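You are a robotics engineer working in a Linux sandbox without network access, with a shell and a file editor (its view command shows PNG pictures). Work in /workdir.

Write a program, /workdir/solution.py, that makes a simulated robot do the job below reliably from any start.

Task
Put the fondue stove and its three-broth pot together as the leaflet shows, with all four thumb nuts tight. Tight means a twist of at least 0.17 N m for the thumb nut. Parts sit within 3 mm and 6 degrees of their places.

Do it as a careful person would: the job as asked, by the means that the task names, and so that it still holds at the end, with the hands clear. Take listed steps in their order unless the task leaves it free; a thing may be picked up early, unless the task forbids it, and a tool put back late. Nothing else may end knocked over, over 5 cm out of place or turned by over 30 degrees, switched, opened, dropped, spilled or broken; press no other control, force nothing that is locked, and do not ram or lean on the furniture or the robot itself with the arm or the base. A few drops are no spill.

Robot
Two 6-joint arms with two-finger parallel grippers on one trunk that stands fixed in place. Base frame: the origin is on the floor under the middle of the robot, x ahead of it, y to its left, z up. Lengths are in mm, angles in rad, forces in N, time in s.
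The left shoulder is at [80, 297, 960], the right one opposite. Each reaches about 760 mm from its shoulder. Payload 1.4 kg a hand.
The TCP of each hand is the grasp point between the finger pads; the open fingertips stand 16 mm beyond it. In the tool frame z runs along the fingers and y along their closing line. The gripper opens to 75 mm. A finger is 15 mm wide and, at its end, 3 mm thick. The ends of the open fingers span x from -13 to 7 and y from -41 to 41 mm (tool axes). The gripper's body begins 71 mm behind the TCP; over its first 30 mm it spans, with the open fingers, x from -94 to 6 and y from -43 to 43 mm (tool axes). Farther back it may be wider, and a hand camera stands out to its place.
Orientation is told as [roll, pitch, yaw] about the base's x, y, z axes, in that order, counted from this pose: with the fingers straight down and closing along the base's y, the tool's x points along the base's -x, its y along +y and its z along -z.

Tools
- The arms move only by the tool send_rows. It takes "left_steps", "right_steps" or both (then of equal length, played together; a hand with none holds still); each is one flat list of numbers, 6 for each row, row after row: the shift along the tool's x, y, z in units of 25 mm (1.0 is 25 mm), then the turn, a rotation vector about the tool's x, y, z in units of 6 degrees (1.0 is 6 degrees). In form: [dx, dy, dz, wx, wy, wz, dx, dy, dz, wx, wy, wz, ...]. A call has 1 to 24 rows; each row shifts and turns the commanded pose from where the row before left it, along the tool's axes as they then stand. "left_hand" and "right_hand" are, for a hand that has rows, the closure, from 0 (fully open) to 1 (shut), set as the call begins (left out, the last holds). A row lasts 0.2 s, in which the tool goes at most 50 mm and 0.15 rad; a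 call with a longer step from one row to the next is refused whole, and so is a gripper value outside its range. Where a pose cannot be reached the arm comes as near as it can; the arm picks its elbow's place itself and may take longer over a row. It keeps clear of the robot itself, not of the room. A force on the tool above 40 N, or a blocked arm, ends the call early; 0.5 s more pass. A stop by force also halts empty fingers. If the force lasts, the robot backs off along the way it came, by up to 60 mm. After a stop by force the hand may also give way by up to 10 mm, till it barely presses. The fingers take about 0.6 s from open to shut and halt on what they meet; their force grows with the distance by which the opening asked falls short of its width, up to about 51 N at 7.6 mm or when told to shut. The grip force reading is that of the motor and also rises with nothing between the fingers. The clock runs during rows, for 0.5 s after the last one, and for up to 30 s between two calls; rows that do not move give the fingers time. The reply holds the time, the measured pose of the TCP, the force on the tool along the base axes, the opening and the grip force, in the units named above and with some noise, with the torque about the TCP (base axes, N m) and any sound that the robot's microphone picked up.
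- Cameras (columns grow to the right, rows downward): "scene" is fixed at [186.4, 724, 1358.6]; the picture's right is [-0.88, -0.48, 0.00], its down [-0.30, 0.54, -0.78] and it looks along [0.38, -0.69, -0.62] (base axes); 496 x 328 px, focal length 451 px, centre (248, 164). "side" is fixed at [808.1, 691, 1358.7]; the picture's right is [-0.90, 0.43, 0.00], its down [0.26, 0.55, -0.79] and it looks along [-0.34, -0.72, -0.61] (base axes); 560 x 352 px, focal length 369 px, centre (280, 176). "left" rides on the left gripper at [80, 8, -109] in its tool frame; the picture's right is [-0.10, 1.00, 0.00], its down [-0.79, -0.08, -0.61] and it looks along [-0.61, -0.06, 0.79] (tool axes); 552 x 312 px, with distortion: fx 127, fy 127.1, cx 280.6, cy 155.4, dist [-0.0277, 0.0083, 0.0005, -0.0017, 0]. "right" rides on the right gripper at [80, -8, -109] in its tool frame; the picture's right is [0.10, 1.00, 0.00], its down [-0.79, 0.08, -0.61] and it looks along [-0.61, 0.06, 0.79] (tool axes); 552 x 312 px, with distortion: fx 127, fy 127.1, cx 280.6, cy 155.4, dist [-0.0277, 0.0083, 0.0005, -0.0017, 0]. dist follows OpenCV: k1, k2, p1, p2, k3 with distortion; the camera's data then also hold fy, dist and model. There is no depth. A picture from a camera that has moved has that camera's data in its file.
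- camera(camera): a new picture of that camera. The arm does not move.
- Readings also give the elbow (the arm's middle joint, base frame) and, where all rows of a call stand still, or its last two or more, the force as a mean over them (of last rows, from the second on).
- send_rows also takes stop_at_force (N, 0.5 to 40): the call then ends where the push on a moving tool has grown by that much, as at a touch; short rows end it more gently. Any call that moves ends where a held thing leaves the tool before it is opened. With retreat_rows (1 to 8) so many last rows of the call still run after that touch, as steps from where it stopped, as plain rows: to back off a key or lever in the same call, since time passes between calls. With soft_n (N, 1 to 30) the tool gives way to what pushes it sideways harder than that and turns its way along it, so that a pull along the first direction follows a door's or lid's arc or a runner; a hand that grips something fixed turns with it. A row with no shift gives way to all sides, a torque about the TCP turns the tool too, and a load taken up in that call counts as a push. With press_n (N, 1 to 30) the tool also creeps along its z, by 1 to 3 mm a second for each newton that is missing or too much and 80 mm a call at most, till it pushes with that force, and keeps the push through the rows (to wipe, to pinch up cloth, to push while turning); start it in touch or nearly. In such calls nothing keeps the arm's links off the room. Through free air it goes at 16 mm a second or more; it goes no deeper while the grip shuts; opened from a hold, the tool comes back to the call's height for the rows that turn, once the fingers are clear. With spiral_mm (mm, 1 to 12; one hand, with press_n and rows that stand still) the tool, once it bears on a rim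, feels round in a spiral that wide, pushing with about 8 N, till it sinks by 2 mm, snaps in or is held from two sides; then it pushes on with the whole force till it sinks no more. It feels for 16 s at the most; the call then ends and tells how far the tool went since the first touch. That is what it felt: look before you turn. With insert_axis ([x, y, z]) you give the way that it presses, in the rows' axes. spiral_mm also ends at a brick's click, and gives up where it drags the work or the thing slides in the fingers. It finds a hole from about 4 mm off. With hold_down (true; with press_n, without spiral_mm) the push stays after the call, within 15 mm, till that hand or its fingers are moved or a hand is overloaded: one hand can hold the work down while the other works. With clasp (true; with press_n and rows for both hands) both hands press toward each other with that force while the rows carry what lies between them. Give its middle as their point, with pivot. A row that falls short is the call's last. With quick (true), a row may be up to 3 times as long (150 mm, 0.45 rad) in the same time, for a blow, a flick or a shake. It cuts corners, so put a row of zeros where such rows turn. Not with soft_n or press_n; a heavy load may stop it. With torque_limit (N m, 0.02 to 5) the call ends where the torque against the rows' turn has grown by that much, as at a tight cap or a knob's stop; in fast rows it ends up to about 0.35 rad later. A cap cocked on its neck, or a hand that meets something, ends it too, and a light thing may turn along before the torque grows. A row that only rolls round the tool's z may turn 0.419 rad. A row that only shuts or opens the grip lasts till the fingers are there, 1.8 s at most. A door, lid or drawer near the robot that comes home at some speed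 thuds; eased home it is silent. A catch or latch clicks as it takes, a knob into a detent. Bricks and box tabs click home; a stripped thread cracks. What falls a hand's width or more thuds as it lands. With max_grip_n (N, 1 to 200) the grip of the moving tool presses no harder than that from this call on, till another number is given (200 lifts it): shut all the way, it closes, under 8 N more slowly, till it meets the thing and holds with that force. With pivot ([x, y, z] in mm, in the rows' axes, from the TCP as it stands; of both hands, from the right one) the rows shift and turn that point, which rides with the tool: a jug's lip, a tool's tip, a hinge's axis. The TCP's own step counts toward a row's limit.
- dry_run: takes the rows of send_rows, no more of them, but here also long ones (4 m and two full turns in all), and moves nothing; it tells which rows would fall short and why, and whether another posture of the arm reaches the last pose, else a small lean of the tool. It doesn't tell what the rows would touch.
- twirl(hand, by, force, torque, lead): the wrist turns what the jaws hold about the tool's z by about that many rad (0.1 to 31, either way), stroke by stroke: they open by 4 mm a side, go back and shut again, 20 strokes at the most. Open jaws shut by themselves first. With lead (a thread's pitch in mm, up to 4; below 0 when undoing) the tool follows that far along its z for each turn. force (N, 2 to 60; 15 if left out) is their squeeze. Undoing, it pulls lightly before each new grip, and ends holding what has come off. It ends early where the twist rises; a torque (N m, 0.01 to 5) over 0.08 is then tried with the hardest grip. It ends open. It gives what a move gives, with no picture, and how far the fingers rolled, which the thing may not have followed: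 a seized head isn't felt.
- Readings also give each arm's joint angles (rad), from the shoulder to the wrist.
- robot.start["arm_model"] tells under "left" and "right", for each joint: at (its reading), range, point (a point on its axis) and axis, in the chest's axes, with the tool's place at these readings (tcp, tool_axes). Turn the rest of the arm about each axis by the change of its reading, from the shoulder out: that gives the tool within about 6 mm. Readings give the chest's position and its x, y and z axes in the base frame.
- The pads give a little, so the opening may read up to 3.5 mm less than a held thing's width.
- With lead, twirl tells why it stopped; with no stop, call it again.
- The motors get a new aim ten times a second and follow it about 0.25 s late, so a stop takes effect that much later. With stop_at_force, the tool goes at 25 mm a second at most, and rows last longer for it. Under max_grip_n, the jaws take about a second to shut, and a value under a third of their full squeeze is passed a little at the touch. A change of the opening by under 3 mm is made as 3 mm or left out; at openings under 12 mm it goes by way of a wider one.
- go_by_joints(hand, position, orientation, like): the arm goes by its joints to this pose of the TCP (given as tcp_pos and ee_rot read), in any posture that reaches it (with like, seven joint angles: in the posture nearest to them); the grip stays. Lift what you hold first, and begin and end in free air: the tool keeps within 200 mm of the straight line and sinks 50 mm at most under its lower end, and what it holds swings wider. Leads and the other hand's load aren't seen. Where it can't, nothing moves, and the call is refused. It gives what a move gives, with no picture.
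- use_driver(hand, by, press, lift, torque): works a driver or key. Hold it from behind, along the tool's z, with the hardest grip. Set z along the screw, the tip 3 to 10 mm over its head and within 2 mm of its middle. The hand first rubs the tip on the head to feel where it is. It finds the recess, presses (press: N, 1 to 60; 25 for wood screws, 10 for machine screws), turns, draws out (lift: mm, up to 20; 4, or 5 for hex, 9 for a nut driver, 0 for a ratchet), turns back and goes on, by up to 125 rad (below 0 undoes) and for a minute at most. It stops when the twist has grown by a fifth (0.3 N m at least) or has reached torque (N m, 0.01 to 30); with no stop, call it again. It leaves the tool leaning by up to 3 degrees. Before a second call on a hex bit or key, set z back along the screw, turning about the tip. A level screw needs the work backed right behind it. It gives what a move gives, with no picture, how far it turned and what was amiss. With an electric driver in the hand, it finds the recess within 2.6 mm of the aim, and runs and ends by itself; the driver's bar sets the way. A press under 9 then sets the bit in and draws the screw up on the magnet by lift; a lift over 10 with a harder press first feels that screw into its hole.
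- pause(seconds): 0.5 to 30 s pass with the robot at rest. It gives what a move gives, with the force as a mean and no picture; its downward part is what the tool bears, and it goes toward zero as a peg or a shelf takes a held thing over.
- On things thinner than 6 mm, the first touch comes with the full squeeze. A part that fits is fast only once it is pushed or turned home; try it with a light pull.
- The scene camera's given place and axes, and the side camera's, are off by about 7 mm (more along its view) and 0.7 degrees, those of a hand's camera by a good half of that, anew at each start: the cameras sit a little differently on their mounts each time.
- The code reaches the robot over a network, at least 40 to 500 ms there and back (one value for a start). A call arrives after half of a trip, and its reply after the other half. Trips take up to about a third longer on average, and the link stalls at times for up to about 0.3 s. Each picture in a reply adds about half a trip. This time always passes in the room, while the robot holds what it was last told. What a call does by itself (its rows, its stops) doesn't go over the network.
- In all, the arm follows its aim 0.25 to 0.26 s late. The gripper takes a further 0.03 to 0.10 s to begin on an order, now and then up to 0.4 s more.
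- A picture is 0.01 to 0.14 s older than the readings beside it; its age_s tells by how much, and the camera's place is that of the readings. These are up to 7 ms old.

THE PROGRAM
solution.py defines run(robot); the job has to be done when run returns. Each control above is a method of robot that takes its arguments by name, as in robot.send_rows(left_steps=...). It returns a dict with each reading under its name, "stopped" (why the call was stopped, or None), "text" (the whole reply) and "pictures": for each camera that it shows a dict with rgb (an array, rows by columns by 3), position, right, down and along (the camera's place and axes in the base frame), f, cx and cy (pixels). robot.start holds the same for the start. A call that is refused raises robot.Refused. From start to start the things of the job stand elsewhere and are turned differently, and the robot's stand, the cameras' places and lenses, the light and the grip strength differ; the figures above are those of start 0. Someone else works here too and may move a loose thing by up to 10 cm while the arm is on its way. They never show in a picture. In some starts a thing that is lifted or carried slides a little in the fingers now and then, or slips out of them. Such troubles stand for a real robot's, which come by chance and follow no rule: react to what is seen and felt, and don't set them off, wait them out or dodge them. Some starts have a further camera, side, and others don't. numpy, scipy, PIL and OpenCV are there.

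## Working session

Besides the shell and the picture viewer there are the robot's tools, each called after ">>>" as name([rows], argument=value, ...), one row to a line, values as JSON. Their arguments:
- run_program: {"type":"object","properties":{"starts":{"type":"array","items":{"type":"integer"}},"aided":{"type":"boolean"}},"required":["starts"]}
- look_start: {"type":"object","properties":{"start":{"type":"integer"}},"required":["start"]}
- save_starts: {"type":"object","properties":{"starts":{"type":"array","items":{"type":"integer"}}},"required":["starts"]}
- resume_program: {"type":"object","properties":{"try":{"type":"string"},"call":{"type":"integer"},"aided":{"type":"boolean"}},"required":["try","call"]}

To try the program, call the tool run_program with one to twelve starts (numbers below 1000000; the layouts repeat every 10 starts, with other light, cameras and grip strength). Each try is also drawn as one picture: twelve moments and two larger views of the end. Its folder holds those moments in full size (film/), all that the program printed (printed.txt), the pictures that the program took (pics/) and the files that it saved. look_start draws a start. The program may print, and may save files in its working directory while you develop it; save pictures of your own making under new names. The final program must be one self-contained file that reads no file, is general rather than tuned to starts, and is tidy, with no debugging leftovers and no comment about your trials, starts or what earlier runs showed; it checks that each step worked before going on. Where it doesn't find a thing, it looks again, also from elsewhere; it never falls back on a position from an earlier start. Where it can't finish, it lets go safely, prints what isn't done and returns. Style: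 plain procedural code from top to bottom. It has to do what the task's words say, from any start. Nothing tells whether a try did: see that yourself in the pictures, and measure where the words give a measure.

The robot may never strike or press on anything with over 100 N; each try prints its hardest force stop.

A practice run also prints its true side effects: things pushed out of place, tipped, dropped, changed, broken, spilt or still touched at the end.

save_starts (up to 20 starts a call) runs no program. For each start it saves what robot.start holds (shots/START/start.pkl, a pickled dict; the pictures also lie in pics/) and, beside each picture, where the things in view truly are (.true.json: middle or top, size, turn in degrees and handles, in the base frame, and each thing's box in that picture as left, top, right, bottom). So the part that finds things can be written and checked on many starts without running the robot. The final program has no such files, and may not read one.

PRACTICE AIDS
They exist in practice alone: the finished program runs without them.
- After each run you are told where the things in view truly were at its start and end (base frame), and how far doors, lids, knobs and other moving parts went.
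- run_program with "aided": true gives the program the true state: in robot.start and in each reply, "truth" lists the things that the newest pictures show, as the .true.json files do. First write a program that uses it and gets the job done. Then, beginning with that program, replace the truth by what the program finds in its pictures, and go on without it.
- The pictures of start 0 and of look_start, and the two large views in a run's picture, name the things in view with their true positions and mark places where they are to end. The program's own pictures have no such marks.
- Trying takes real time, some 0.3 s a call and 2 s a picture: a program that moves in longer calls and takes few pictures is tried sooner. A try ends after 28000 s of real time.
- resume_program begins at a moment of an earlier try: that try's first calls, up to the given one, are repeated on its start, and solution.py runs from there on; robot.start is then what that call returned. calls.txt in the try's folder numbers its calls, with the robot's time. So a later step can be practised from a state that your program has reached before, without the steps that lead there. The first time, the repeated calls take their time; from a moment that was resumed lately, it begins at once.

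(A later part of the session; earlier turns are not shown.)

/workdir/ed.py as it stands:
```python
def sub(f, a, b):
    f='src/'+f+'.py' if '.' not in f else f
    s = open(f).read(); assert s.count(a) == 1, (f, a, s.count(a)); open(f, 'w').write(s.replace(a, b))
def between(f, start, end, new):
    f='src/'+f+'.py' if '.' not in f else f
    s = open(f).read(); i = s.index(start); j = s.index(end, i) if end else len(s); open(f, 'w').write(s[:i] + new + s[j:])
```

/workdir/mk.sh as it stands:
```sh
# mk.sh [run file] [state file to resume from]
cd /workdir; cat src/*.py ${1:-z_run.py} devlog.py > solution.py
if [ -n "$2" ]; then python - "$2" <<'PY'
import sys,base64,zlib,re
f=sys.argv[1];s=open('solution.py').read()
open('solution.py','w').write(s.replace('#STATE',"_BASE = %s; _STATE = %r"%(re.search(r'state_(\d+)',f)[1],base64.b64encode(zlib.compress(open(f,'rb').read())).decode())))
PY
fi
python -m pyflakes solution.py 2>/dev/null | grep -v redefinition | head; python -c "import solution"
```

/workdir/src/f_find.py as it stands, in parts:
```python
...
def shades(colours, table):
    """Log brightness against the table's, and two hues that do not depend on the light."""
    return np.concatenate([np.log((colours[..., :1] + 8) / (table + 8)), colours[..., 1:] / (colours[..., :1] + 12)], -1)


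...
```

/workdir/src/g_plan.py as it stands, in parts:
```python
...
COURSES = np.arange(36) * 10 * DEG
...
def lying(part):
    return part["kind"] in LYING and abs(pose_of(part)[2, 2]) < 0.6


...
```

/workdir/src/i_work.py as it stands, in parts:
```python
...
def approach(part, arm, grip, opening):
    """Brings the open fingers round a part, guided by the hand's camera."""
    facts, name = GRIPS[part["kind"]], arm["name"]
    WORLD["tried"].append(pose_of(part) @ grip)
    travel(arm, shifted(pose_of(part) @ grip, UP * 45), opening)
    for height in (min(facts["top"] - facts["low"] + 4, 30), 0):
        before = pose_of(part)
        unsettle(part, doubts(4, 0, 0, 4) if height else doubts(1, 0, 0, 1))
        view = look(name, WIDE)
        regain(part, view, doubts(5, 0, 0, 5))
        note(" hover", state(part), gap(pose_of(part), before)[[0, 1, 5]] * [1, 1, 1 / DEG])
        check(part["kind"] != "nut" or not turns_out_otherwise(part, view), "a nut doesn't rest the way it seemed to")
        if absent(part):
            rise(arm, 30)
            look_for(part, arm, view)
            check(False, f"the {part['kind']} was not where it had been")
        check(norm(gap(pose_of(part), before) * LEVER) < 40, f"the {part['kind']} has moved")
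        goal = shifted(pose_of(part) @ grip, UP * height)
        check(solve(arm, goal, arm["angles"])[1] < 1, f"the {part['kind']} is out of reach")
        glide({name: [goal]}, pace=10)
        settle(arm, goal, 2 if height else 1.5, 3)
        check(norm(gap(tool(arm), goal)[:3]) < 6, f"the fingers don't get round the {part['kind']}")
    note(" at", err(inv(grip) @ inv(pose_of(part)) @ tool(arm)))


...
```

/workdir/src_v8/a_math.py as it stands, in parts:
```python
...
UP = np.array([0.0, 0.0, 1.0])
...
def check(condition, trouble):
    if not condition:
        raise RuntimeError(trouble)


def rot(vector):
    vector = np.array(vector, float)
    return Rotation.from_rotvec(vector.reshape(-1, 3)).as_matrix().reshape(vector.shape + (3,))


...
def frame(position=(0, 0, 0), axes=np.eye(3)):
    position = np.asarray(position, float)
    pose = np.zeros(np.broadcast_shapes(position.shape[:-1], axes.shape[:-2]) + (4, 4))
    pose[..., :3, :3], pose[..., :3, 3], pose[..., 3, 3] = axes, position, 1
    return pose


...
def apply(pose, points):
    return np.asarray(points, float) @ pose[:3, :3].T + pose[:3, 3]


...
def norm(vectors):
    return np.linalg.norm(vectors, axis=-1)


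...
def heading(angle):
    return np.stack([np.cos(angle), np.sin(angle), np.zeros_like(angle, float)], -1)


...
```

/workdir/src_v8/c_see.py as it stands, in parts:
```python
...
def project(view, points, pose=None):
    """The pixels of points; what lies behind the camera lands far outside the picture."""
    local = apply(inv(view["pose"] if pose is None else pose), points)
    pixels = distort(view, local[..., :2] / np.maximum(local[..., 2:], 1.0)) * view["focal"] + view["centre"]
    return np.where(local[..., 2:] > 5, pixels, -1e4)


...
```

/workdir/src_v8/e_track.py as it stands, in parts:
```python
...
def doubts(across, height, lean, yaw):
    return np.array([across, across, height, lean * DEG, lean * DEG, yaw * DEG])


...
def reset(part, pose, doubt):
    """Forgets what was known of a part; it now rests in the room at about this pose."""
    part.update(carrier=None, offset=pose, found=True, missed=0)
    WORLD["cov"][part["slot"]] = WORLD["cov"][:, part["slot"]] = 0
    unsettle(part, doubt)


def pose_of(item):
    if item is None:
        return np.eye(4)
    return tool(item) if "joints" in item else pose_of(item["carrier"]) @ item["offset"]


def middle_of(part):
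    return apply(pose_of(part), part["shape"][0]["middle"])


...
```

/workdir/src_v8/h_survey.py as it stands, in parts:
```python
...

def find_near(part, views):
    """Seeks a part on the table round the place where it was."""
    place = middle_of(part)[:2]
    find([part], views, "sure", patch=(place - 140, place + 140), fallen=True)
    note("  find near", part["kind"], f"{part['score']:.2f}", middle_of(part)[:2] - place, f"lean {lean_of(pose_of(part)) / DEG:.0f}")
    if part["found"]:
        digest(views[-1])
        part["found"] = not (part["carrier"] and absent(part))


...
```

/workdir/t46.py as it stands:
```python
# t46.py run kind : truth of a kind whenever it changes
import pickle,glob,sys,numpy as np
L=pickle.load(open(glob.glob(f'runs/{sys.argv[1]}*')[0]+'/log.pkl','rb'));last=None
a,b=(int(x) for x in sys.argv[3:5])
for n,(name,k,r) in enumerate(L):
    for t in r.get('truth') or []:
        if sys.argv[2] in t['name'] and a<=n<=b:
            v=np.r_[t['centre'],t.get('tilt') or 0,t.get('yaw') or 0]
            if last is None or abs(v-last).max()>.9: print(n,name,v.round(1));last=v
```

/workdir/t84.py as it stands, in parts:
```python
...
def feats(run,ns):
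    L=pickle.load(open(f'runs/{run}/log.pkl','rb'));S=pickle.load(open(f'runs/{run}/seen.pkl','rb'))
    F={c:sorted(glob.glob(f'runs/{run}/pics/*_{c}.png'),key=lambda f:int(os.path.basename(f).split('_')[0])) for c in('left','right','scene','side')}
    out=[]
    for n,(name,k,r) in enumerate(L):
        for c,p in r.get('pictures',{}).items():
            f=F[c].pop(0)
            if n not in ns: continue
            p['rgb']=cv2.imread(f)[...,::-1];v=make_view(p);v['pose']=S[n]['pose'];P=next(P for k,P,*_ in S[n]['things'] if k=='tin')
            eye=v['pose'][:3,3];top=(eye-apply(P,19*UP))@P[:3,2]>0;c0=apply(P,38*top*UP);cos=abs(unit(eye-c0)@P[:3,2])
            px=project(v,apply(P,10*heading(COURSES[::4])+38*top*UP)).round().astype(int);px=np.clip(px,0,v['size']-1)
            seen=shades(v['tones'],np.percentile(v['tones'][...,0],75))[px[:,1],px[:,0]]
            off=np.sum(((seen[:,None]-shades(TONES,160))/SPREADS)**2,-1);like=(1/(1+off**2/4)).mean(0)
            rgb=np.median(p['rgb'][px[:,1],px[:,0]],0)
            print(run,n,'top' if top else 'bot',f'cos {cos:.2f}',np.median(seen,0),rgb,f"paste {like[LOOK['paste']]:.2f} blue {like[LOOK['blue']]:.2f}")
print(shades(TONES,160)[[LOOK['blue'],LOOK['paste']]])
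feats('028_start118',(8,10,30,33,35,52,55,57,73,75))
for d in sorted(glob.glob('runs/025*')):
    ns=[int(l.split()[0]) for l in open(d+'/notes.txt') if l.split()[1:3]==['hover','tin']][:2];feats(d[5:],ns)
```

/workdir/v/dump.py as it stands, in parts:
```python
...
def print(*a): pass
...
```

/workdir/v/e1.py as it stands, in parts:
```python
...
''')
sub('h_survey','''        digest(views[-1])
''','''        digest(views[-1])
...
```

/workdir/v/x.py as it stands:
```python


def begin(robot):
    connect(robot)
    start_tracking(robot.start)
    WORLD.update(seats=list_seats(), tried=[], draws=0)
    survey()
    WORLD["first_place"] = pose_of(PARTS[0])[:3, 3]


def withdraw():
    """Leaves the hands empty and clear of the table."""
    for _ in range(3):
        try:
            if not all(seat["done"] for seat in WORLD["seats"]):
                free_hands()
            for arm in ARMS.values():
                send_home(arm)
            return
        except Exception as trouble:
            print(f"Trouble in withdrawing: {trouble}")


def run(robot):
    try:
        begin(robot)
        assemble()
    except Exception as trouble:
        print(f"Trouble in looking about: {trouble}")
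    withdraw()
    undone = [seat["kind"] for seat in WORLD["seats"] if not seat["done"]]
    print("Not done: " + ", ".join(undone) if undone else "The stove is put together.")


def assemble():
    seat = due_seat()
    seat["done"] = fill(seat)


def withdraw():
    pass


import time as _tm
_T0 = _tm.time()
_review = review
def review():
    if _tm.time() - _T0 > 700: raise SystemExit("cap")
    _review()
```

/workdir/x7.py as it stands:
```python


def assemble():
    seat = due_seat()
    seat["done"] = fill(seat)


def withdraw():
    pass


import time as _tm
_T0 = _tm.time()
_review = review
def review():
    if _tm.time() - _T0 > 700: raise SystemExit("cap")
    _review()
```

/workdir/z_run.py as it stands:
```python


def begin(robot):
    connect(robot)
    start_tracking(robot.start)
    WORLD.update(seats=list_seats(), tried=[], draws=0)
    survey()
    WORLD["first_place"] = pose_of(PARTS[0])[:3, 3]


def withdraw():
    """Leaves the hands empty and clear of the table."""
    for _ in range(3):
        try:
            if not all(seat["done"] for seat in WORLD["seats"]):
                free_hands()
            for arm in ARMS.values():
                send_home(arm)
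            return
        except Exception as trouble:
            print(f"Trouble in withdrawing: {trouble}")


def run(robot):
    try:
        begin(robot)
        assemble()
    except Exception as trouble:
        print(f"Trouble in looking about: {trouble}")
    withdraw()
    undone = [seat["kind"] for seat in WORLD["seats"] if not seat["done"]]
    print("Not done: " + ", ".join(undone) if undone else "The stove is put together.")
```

```bash
cd /workdir && export OMP_NUM_THREADS=1 OPENBLAS_NUM_THREADS=1 && python - <<'E'
s=open('t84.py').read()
a=s.index("            px=project");b=s.index("print(shades(")
s=s[:a]+'''            ring=lambda r:ndimage.map_coordinates(v['tones'][...,0],project(v,apply(P,r*heading(COURSES)+37.7*top*UP)).T[::-1],order=1,mode='nearest')
            print(run,n,'top' if top else 'bot',f'cos {cos:.2f} dist {norm(eye-c0):.0f} ratio {np.median(np.log((ring(17)+8)/(ring(23)+8))):.2f}')
'''+s[b:]
s=s.replace("for d in sorted","feats('025_start118',(211,216,219,231))\nfor d in sorted").replace("[:2];feats","[:1];feats")
open('t85.py','w').write(s)
E
python t85.py
```

```text
[[-0.68 -0.4  -0.82]
 [-0.15 -0.61 -0.83]]
028_start118 8 bot cos 0.67 dist 149 ratio 0.28
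028_start118 10 bot cos 0.75 dist 129 ratio 0.30
028_start118 30 bot cos 0.66 dist 148 ratio 0.05
028_start118 33 top cos 0.92 dist 146 ratio -0.09
028_start118 35 top cos 0.98 dist 133 ratio -0.10
028_start118 52 top cos 1.00 dist 178 ratio -0.13
028_start118 55 top cos 0.48 dist 162 ratio 0.07
028_start118 57 top cos 0.34 dist 143 ratio 0.11
028_start118 73 top cos 0.48 dist 160 ratio -0.11
028_start118 75 top cos 0.34 dist 145 ratio -0.09Traceback (most recent call last):
  File "/workdir/t85.py", line 16, in <module>
    feats('025_start118',(211,216,219,231))
    ~~~~~^^^^^^^^^^^^^^^^^^^^^^^^^^^^^^^^^^
  File "/workdir/t85.py", line 10, in feats
    p['rgb']=cv2.imread(f)[...,::-1];v=make_view(p);v['pose']=S[n]['pose'];P=next(P for k,P,*_ in S[n]['things'] if k=='tin')
                                                                             ~~~~^^^^^^^^^^^^^^^^^^^^^^^^^^^^^^^^^^^^^^^^^^^^
StopIteration
```

```bash
cd /workdir && export OMP_NUM_THREADS=1 OPENBLAS_NUM_THREADS=1 && sed -i "/feats('025_start118',(211/d" t85.py && python t85.py | tail -12
```

```text
025_start113 47 top cos 0.60 dist 160 ratio 0.59
025_start114 155 top cos 0.59 dist 171 ratio 0.36
025_start115 139 top cos 0.49 dist 165 ratio 0.27
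025_start116 88 top cos 0.62 dist 168 ratio 0.18
025_start117 112 top cos 0.46 dist 161 ratio 0.49
025_start118 196 top cos 0.49 dist 161 ratio 0.37
025_start119 95 top cos 0.70 dist 163 ratio 0.35
025_start120 117 top cos 0.56 dist 172 ratio 0.04
025_start121 115 top cos 0.48 dist 166 ratio 0.43
025_start122 118 top cos 0.41 dist 169 ratio 0.35
025_start125 141 top cos 0.48 dist 170 ratio 0.28
025_start127 142 top cos 0.46 dist 154 ratio 0.54
```

```bash
cd /workdir && export OMP_NUM_THREADS=1 OPENBLAS_NUM_THREADS=1 && cat > v/e.py <<'E'
exec(open('ed.py').read())
sub('h_survey','''def find_near(part, views):''','''def shows_other_end(tin, view):
    """A fallen tin has one outline from both ends, but its paste is paler than its rim. Turns it round if it was mistaken."""
    pose, brightness = pose_of(tin), np.log(view["tones"][..., 0] + 8)
    top = (view["pose"][:3, 3] - middle_of(tin)) @ pose[:3, 2] > 0
    circles = [project(view, apply(pose, radius * heading(COURSES) + 38 * top * UP)) for radius in (17, 23)]
    face, rim = (ndimage.map_coordinates(brightness, pixels.T[::-1], order=1, mode="nearest") for pixels in circles)
    mistaken = top != (np.median(face - rim + 0.6 * (face - np.percentile(brightness, 75))) > -0.32)
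    if mistaken:
        reset(tin, pose @ frame(38 * UP, rot((np.pi, 0, 0))), doubts(2, 0.1, 0.1, 3))
    return mistaken


def find_near(part, views):''')
sub('i_work','''            check(False, f"the {part['kind']} was not where it had been")
''','''            check(False, f"the {part['kind']} was not where it had been")
        check(part["kind"] != "tin" or not lying(part) or not shows_other_end(part, view), "the tin lies the other way round")
''')
E
python v/e.py; cat z_run.py x7.py > v/x.py; bash mk.sh v/x.py v/state_213.pkl
```

```text
(no output)
```

>>> resume_program(try="025_start118", call=213, aided=true)

```text
start 118: the program ran to its end; ended at 516 s after 92 calls; force stops 0; side effects: none; picture: runs/029_start118/film.png
truly, at the start (base frame, mm): steel drip dish middle [787.0, 295.0, 750.0], turned 12.0 degrees; black burner cup middle [428.0, -116.0, 754.0], turned 69.0 degrees; blue fuel tin middle [437.0, -22.0, 759.0], turned 110.0 degrees; brass flame cover middle [431.0, 62.0, 749.0], turned -90.0 degrees; snuffer lid middle [483.0, 282.0, 751.0], turned -47.0 degrees; wooden leg middle [555.0, 271.0, 780.0], turned -43.0 degrees; wooden leg middle [416.0, 304.0, 780.0], turned -163.0 degrees; wooden leg middle [664.0, 292.0, 780.0], turned -82.0 degrees; wooden leg middle [417.0, 189.0, 780.0], turned 123.0 degrees; black support ring middle [708.0, 136.0, 745.0], turned 178.0 degrees; red enamel pot middle [705.0, -261.0, 785.0], turned -89.0 degrees; three-way divider middle [500.0, -401.0, 788.0], turned -62.0 degrees; splash guard middle [471.0, -245.0, 751.0], turned -90.0 degrees; thumb nut middle [512.0, 109.0, 746.0], turned -42.0 degrees; thumb nut middle [606.0, 299.0, 746.0], turned 69.0 degrees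; thumb nut middle [411.0, 122.0, 746.0], turned 95.0 degrees
truly, at the end (base frame, mm): steel drip dish middle [561.0, -42.0, 762.0], turned -14.0 degrees; black burner cup middle [560.0, -43.0, 770.0], turned 78.0 degrees; blue fuel tin middle [559.0, -43.0, 779.0], turned -79.0 degrees; brass flame cover middle [431.0, 62.0, 749.0], turned -90.0 degrees; snuffer lid middle [483.0, 282.0, 751.0], turned -47.0 degrees; wooden leg middle [555.0, 271.0, 780.0], turned -43.0 degrees; wooden leg middle [416.0, 304.0, 780.0], turned -163.0 degrees; wooden leg middle [474.0, 150.0, 780.0], turned -20.0 degrees; wooden leg middle [417.0, 189.0, 780.0], turned 123.0 degrees; black support ring middle [708.0, 136.0, 745.0], turned 178.0 degrees; red enamel pot middle [705.0, -261.0, 785.0], turned -89.0 degrees; three-way divider middle [500.0, -401.0, 788.0], turned -62.0 degrees; splash guard middle [563.0, -294.0, 751.0], turned -130.0 degrees; thumb nut middle [512.0, 109.0, 746.0], turned -42.0 degrees; thumb nut middle [606.0, 299.0, 746.0], turned 69.0 degrees; thumb nut middle [411.0, 122.0, 746.0], turned 95.0 degrees
Trouble with the tin: the tin lies the other way round
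Not done: cover, snuffer, leg, leg, leg, leg, ring, nut, nut, nut, nut, pot, divider, guard
DEV calls 93 pics 24 real 404 cpu 227
```

```bash
cd /workdir; d=$(ls -d runs/* | tail -1); echo $d; cut -c1-150 $d/notes.txt | grep -v regain | head -40; python t46.py $(basename $d) tin 0 200 | tail -2
```

```text
runs/029_start118
6    finds tin 0.42 [431. -39. 759.] 0; 0.45 [429. -36. 765.] 90; 0.15 [574. -47. 779.] 0;
6   search [('tin', np.float64(0.45), [429.0, -36.0, 765.0])]
6 park guard [564.7 -298.4 740.] right cost 8.3 tilt 35 
8  hover guard 0.62/88 [-0.8 -1.3 -0.]
10  hover guard 0.76/94 [0.6 0.2 -0.]
11  at [0. -0.4 0.2 0.2 0. -0.1]
12  width 3.0 53.1
13  shut guard 0.69/90 [-0.6 -0.1 -0.4 -0.3 0.6 0.2]
15  lifted guard 0.61/88 [-0.5 0.1 -0.7 0.8 0.2 -0.4] 3.0 [-0.3, 1.0, -2.5]
28  parked guard 0.51/89 [2. 2.5 0. 0. -0. -0.]
28 park tin [434.7 -227.4 765.] right cost 8.2 tilt 115 slant 0
30  hover tin 0.93/87 [0.3 0.5 -0.1]
30 TROUBLE the tin lies the other way round 
33 park tin [434.7 -268.4 740.] right cost 1.9 tilt 40 slant 0
35  hover tin 1.00/102 [-0.9 0.4 0.3]
37  hover tin 0.83/79 [-0.9 -0.1 0.3]
38  at [-0. -0.5 -0.2 0. -0.2 0.1]
39  width 48.3 53.0
40  shut tin 0.66/68 [-0.5 0.2 1. 0.7 0.2 0.4]
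42  lifted tin 0.96/67 [-0.5 0.3 1.4 0.9 0.2 0.6] 48.3 [-0.1, -0.3, -2.1]
54  parked tin 1.00/67 [4.6 0.8 0. -0. 0. -0.]
54 fit tin [566. -43.1 760.] right cost 2.8 tilt 40 
57  hover tin 0.93/90 [0.7 -2.4 -0.]
59  hover tin 0.89/90 [0.1 -0.6 -0.]
60  at [-0.5 1. 0.3 -0.2 -0.2 0.3]
61  width 48.6 53.1
62  shut tin 0.82/81 [0.6 0.2 -0.9 0.3 -0.3 -0.2]
64  lifted tin 0.86/75 [0.7 0.2 -0.7 0.3 -1.6 -0.2] 48.6 [1.4, -0.2, -3.0]
66  over tin 0.88/84 base 0.80/227 [-4.3 2.1 36.7 -0.9 0.8 -0.4]
68   above tin 0.87/84 [-0.4 0.1 10.7 0.2 0.3 -0.]
79   sunk tin 0.87/84 [1.1 0.8 -9. -0.2 0.7 0.1]
80  probe tin 0.83/59 [1.8 0.3 -8.3 -0. 0.8 0.]
82   lower tin 0.79/49 [1.3 -0. -21. 0.4 -0.4 0.2] [0.8, 0.9, 0.5]
89   centred tin True [1. -0.3 1.3] [1. 0.4 1.9] [0.6 0.9 1.8] [0.7 0.6 1.7] [1.2 -0.5 1.2] [0.6 1. 1.2] [0.6 0.8 0.7]
92  left tin 0.92/55 [-0. -0. 0.3 0.8 -0.2 0.3] base 0.81/239 [566.2 -43.7 -0.1]
88 send_rows [559. -43. 780.   0. -80.]
90 send_rows [559. -43. 779.   0. -79.]
```

```bash
cd /workdir && export OMP_NUM_THREADS=1 OPENBLAS_NUM_THREADS=1 && cp -r src src_v9 && for d in runs/0{17,18,19,20,21,22,23,24,25}_*; do n=$(grep -c "held thing left" $d/notes.txt 2>/dev/null); [ "${n:-0}" -gt 0 ] && echo -n "${d#runs/}:$n "; done; echo; (timeout 500 python t13.py 0 2 4 6 8 > v/o1.txt 2>&1 &); timeout 500 python t13.py 1 3 5 7 9 | cut -c1-900; sleep 15; cut -c1-900 v/o1.txt
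```

```text
021_start50:4 021_start51:1 021_start55:1 022_start71:2 022_start73:2 022_start77:1 022_start83:1 023_start85:1 024_start101:4 024_start109:2 024_start112:1 024_start95:1 025_start114:1 025_start117:2 025_start118:1 025_start121:3 025_start125:1 
1 draw base 645 [601   0] [-42   0   0]| TROUBLE  | dis L 6.5 t45  e59/86| cup R 4.5 t40  e118/71| tin R 2.9 t40  e107/78| cov L 2.3 t40  e116/76| snu L 4.3 t45  e116/84| leg L 1.5 t55  e126/84| leg R 1.7 t60  e68/91| leg L 0.7 t35  e116/100| leg L 0.7 t50  e121/95| rin L 1.2 t45  e72/88| nut L 2.7 t45  e108/67| [l span 60 t45 c9.8 e55]| park nut [379  62 740] L 3.9 t20  e123/111| nut R 2.7 t45  e112/67| [r span 60 t45 c9.8 e55]| nut L 1.2 t30  e110/89| [l span 100 t30 c4.9 e69]| pot R 1.3 t45  e87/79| div R 1.2 t60  e117/90| gua R 1.6 t50  e134/81 22s
3 draw base 703 [ 651 -100] [-42  -9   0]| TROUBLE  | shove dish [-49  -9   0] L 10.0 t50 | park tin [451 256 740] L 8.9 t35  e92/116| park dish [451 -14 740] L 8.4 t50  e65/104| dis R 4.7 t40  e109/82| cup R 4.6 t35  e108/69| tin R 6.3 t55  e57/95| cov R 2.3 t40  e84/77| snu R 3.6 t45  e76/85| leg L 7.5 t65  e130/55| leg R 6.8 t65  e44/90| leg L 0.9 t55  e120/92| leg L 2.7 t65  e100/69| rin L 10.2 t50  e62/48| nut R 9.4 t50  e76/47| [r span 30 t50 c18.0 e42]| nut R 4.2 t50  e60/69| [r span 60 t45 c12.4 e45]| nut L 1.7 t45  e126/77| [r span 110 t45 c6.5 e61]| pot R 2.6 t55  e73/77| div R 1.4 t70  e130/89| gua R 1.6 t50  e115/81 82s
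5 draw base 644 [ 601 -150] [-33 -27   0]| TROUBLE  | park dish [411 -71 740] L 6.6 t40  e83/107| dis R 4.5 t25  e113/73| cup R 3.9 t35  e128/92| tin R 2.8 t40  e75/86| cov R 1.9 t35  e87/92| snu R 3.2 t40  e101/90| leg R 1.2 t55  e97/87| leg R 1.0 t55  e88/95| leg L 0.9 t55  e122/89| leg R 3.7 t65  e53/134| rin R 4.9 t50  e47/112| nut R 2.1 t45  e123/71| [r span 60 t45 c8.9 e59]| nut R 1.6 t45  e132/80| [r span 90 t45 c7.4 e61]| nut L 1.9 t45  e124/72| [r span 120 t30 c4.9 e65]| pot R 1.7 t50  e73/103| div R 0.7 t55  e98/103| gua R 1.3 t45  e103/92 19s
7 draw base 661 [601 -50] [-36  21   0]| TROUBLE  | dis L 11.3 t50  e43/87| cup R 4.2 t40  e125/73| tin L 3.3 t45  e115/78| cov R 2.1 t40  e99/80| snu R 3.5 t40  e86/79| leg L 1.4 t60  e129/84| leg R 7.8 t65  e39/93| leg L 0.7 t40  e125/100| leg L 0.8 t55  e119/93| rin L 1.7 t45  e67/78| nut L 3.2 t50  e109/70| [l span 40 t50 c12.0 e62]| nut R 3.2 t50  e66/79| [r span 60 t45 c9.4 e60]| nut L 1.2 t35  e120/90| [l span 110 t35 c5.1 e67]| pot R 2.2 t50  e66/84| div R 0.9 t60  e114/95| gua R 1.5 t50  e125/83 17s
9 dis L 4.5 t45  e122/81| cup R 3.6 t25  e135/87| tin R 2.4 t30  e121/92| cov R 1.8 t25  e113/89| snu R 3.3 t25  e89/86| leg R 1.1 t50  e82/92| leg R 1.3 t60  e72/113| leg L 1.3 t55  e86/117| leg L 1.0 t60  e87/96| rin L 1.1 t45  e110/84| nut R 1.5 t45  e97/84| [r span 80 t45 c7.1 e66]| nut R 1.4 t40  e111/84| [r span 110 t40 c5.9 e69]| nut L 1.2 t35  e140/93| [r span 120 t25 c4.7 e71]| pot R 0.8 t35  e83/92| div R 0.7 t45  e134/97| gua R 1.3 t35  e138/89 16s
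0 dis L 5.0 t45  e77/75| cup R 3.9 t35  e120/82| tin R 2.6 t35  e136/82| cov R 2.5 t40  e75/89| snu R 3.3 t40  e92/80| leg L 1.3 t60  e122/84| leg R 1.5 t55  e73/94| leg L 0.7 t40  e120/101| leg L 0.9 t55  e137/91| rin L 1.2 t45  e84/80| nut L 3.1 t50  e132/71| [l span 50 t50 c11.2 e57]| nut R 2.2 t45  e76/77| [r span 70 t45 c8.0 e64]| nut L 1.3 t40  e118/98| [l span 100 t35 c5.1 e70]| pot R 1.0 t40  e94/84| div R 0.9 t55  e122/95| gua R 1.5 t45  e134/83 17s
2 draw base 692 [651   0] [-30   0   0]| TROUBLE  | dis L 10.0 t50  e50/75| cup L 7.1 t45  e95/62| tin L 4.9 t45  e121/62| park cover [419  -8 740] L 6.9 t20  e93/88| cov R 4.4 t45  e121/61| snu L 4.5 t50  e133/70| leg L 2.6 t65  e127/73| leg R 2.8 t65  e107/73| leg L 0.8 t45  e107/95| leg L 1.0 t55  e110/84| rin L 2.4 t50  e70/75| park nut [621  66 848] L 7.1 t45  e127/69| nut L 2.8 t65  e93/75| [l span 40 t65 c16.3 e50]| park nut [621  66 848] L 7.3 t45  e118/69| nut R 3.0 t70  e74/81| [r span 40 t65 c16.3 e50]| nut L 1.3 t40  e105/86| [l span 100 t40 c6.0 e59]| pot R 6.8 t55  e51/67| div R 1.6 t70  e114/84| gua R 3.2 t55  e90/68 31s
4 draw base 657 [ 601 -100] [-30 -27   0]| TROUBLE  | park dish [452 188 740] L 7.9 t45  e60/120| dis R 4.9 t45  e70/90| cup R 4.4 t30  e111/76| tin R 2.5 t35  e122/86| cov R 1.9 t35  e103/86| park snuffer [402  18 740] L 5.1 t15  e90/91| snu R 3.2 t40  e114/91| leg R 1.6 t55  e91/80| leg R 1.0 t55  e83/93| leg L 0.8 t50  e129/93| leg L 2.2 t65  e138/76| rin L 4.9 t50  e68/61| nut R 2.7 t50  e100/71| [r span 40 t50 c10.7 e62]| nut R 3.5 t50  e58/77| [r span 80 t45 c7.9 e61]| nut L 1.5 t45  e128/84| [r span 120 t35 c5.5 e60]| pot R 1.4 t45  e78/90| div R 0.7 t55  e130/100| gua R 1.4 t45  e132/87 24s
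6 dis L 5.3 t30  e93/73| cup R 3.6 t40  e132/99| tin R 2.4 t30  e112/90| cov L 2.2 t40  e140/81| snu R 3.5 t40  e99/92| leg L 1.0 t50  e130/90| leg R 1.0 t50  e100/91| leg L 0.7 t35  e117/107| leg R 0.7 t50  e87/124| rin L 0.8 t40  e90/88| nut L 1.9 t45  e125/81| [l span 80 t45 c7.9 e64]| nut L 5.8 t50  e131/55| [r span 100 t40 c6.3 e67]| nut L 1.2 t25  e144/88| [l span 110 t25 c4.5 e74]| pot R 1.1 t45  e104/84| div R 1.0 t55  e131/95| gua R 1.3 t40  e126/90 19s
8 draw base 661 [601 -50] [-42   9   0]| TROUBLE  | park leg [409 -64 740] L 11.5 t50  e81/100| shove dish [-50   0  -5] L 10.9 t60 | dis L 10.4 t50  e45/75| cup R 6.3 t40  e126/77| tin L 5.9 t45  e108/77| cov R 2.7 t40  e72/77| snu L 5.8 t40  e87/66| leg L 1.4 t60  e118/84| leg R 1.0 t55  e88/90| leg L 0.7 t40  e104/100| leg L 0.9 t55  e132/91| rin L 2.5 t50  e64/83| nut L 3.2 t50  e115/69| [l span 50 t50 c11.8 e54]| nut R 2.2 t45  e96/73| [r span 70 t45 c8.3 e57]| nut L 1.2 t35  e85/90| [l span 100 t35 c5.2 e68]| pot R 1.8 t50  e71/88| div R 0.8 t60  e122/100| gua R 1.5 t50  e124/87 45s
```

```bash
cd /workdir && cat > x8.py <<'E'


import time as _tm
_T0 = _tm.time()
_review = review
def review():
    if _tm.time() - _T0 > 8800: raise SystemExit("cap")
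    _review()
E
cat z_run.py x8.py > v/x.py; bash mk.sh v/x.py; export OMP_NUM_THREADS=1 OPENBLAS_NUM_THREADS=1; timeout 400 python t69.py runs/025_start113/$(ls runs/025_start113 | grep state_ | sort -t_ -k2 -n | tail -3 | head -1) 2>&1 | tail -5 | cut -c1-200
```

```text
fit guard [609.1 -94.  923. ] right cost 1.8 tilt 50 
  centred guard False [ 0.1 -0.3 -0.3]
true up guard right 1.4
  centred guard True [ 2.5  0.7 -0.3] [ 0.5  0.1 -0.1] [ 0.1  0.  -0. ]
[]
```

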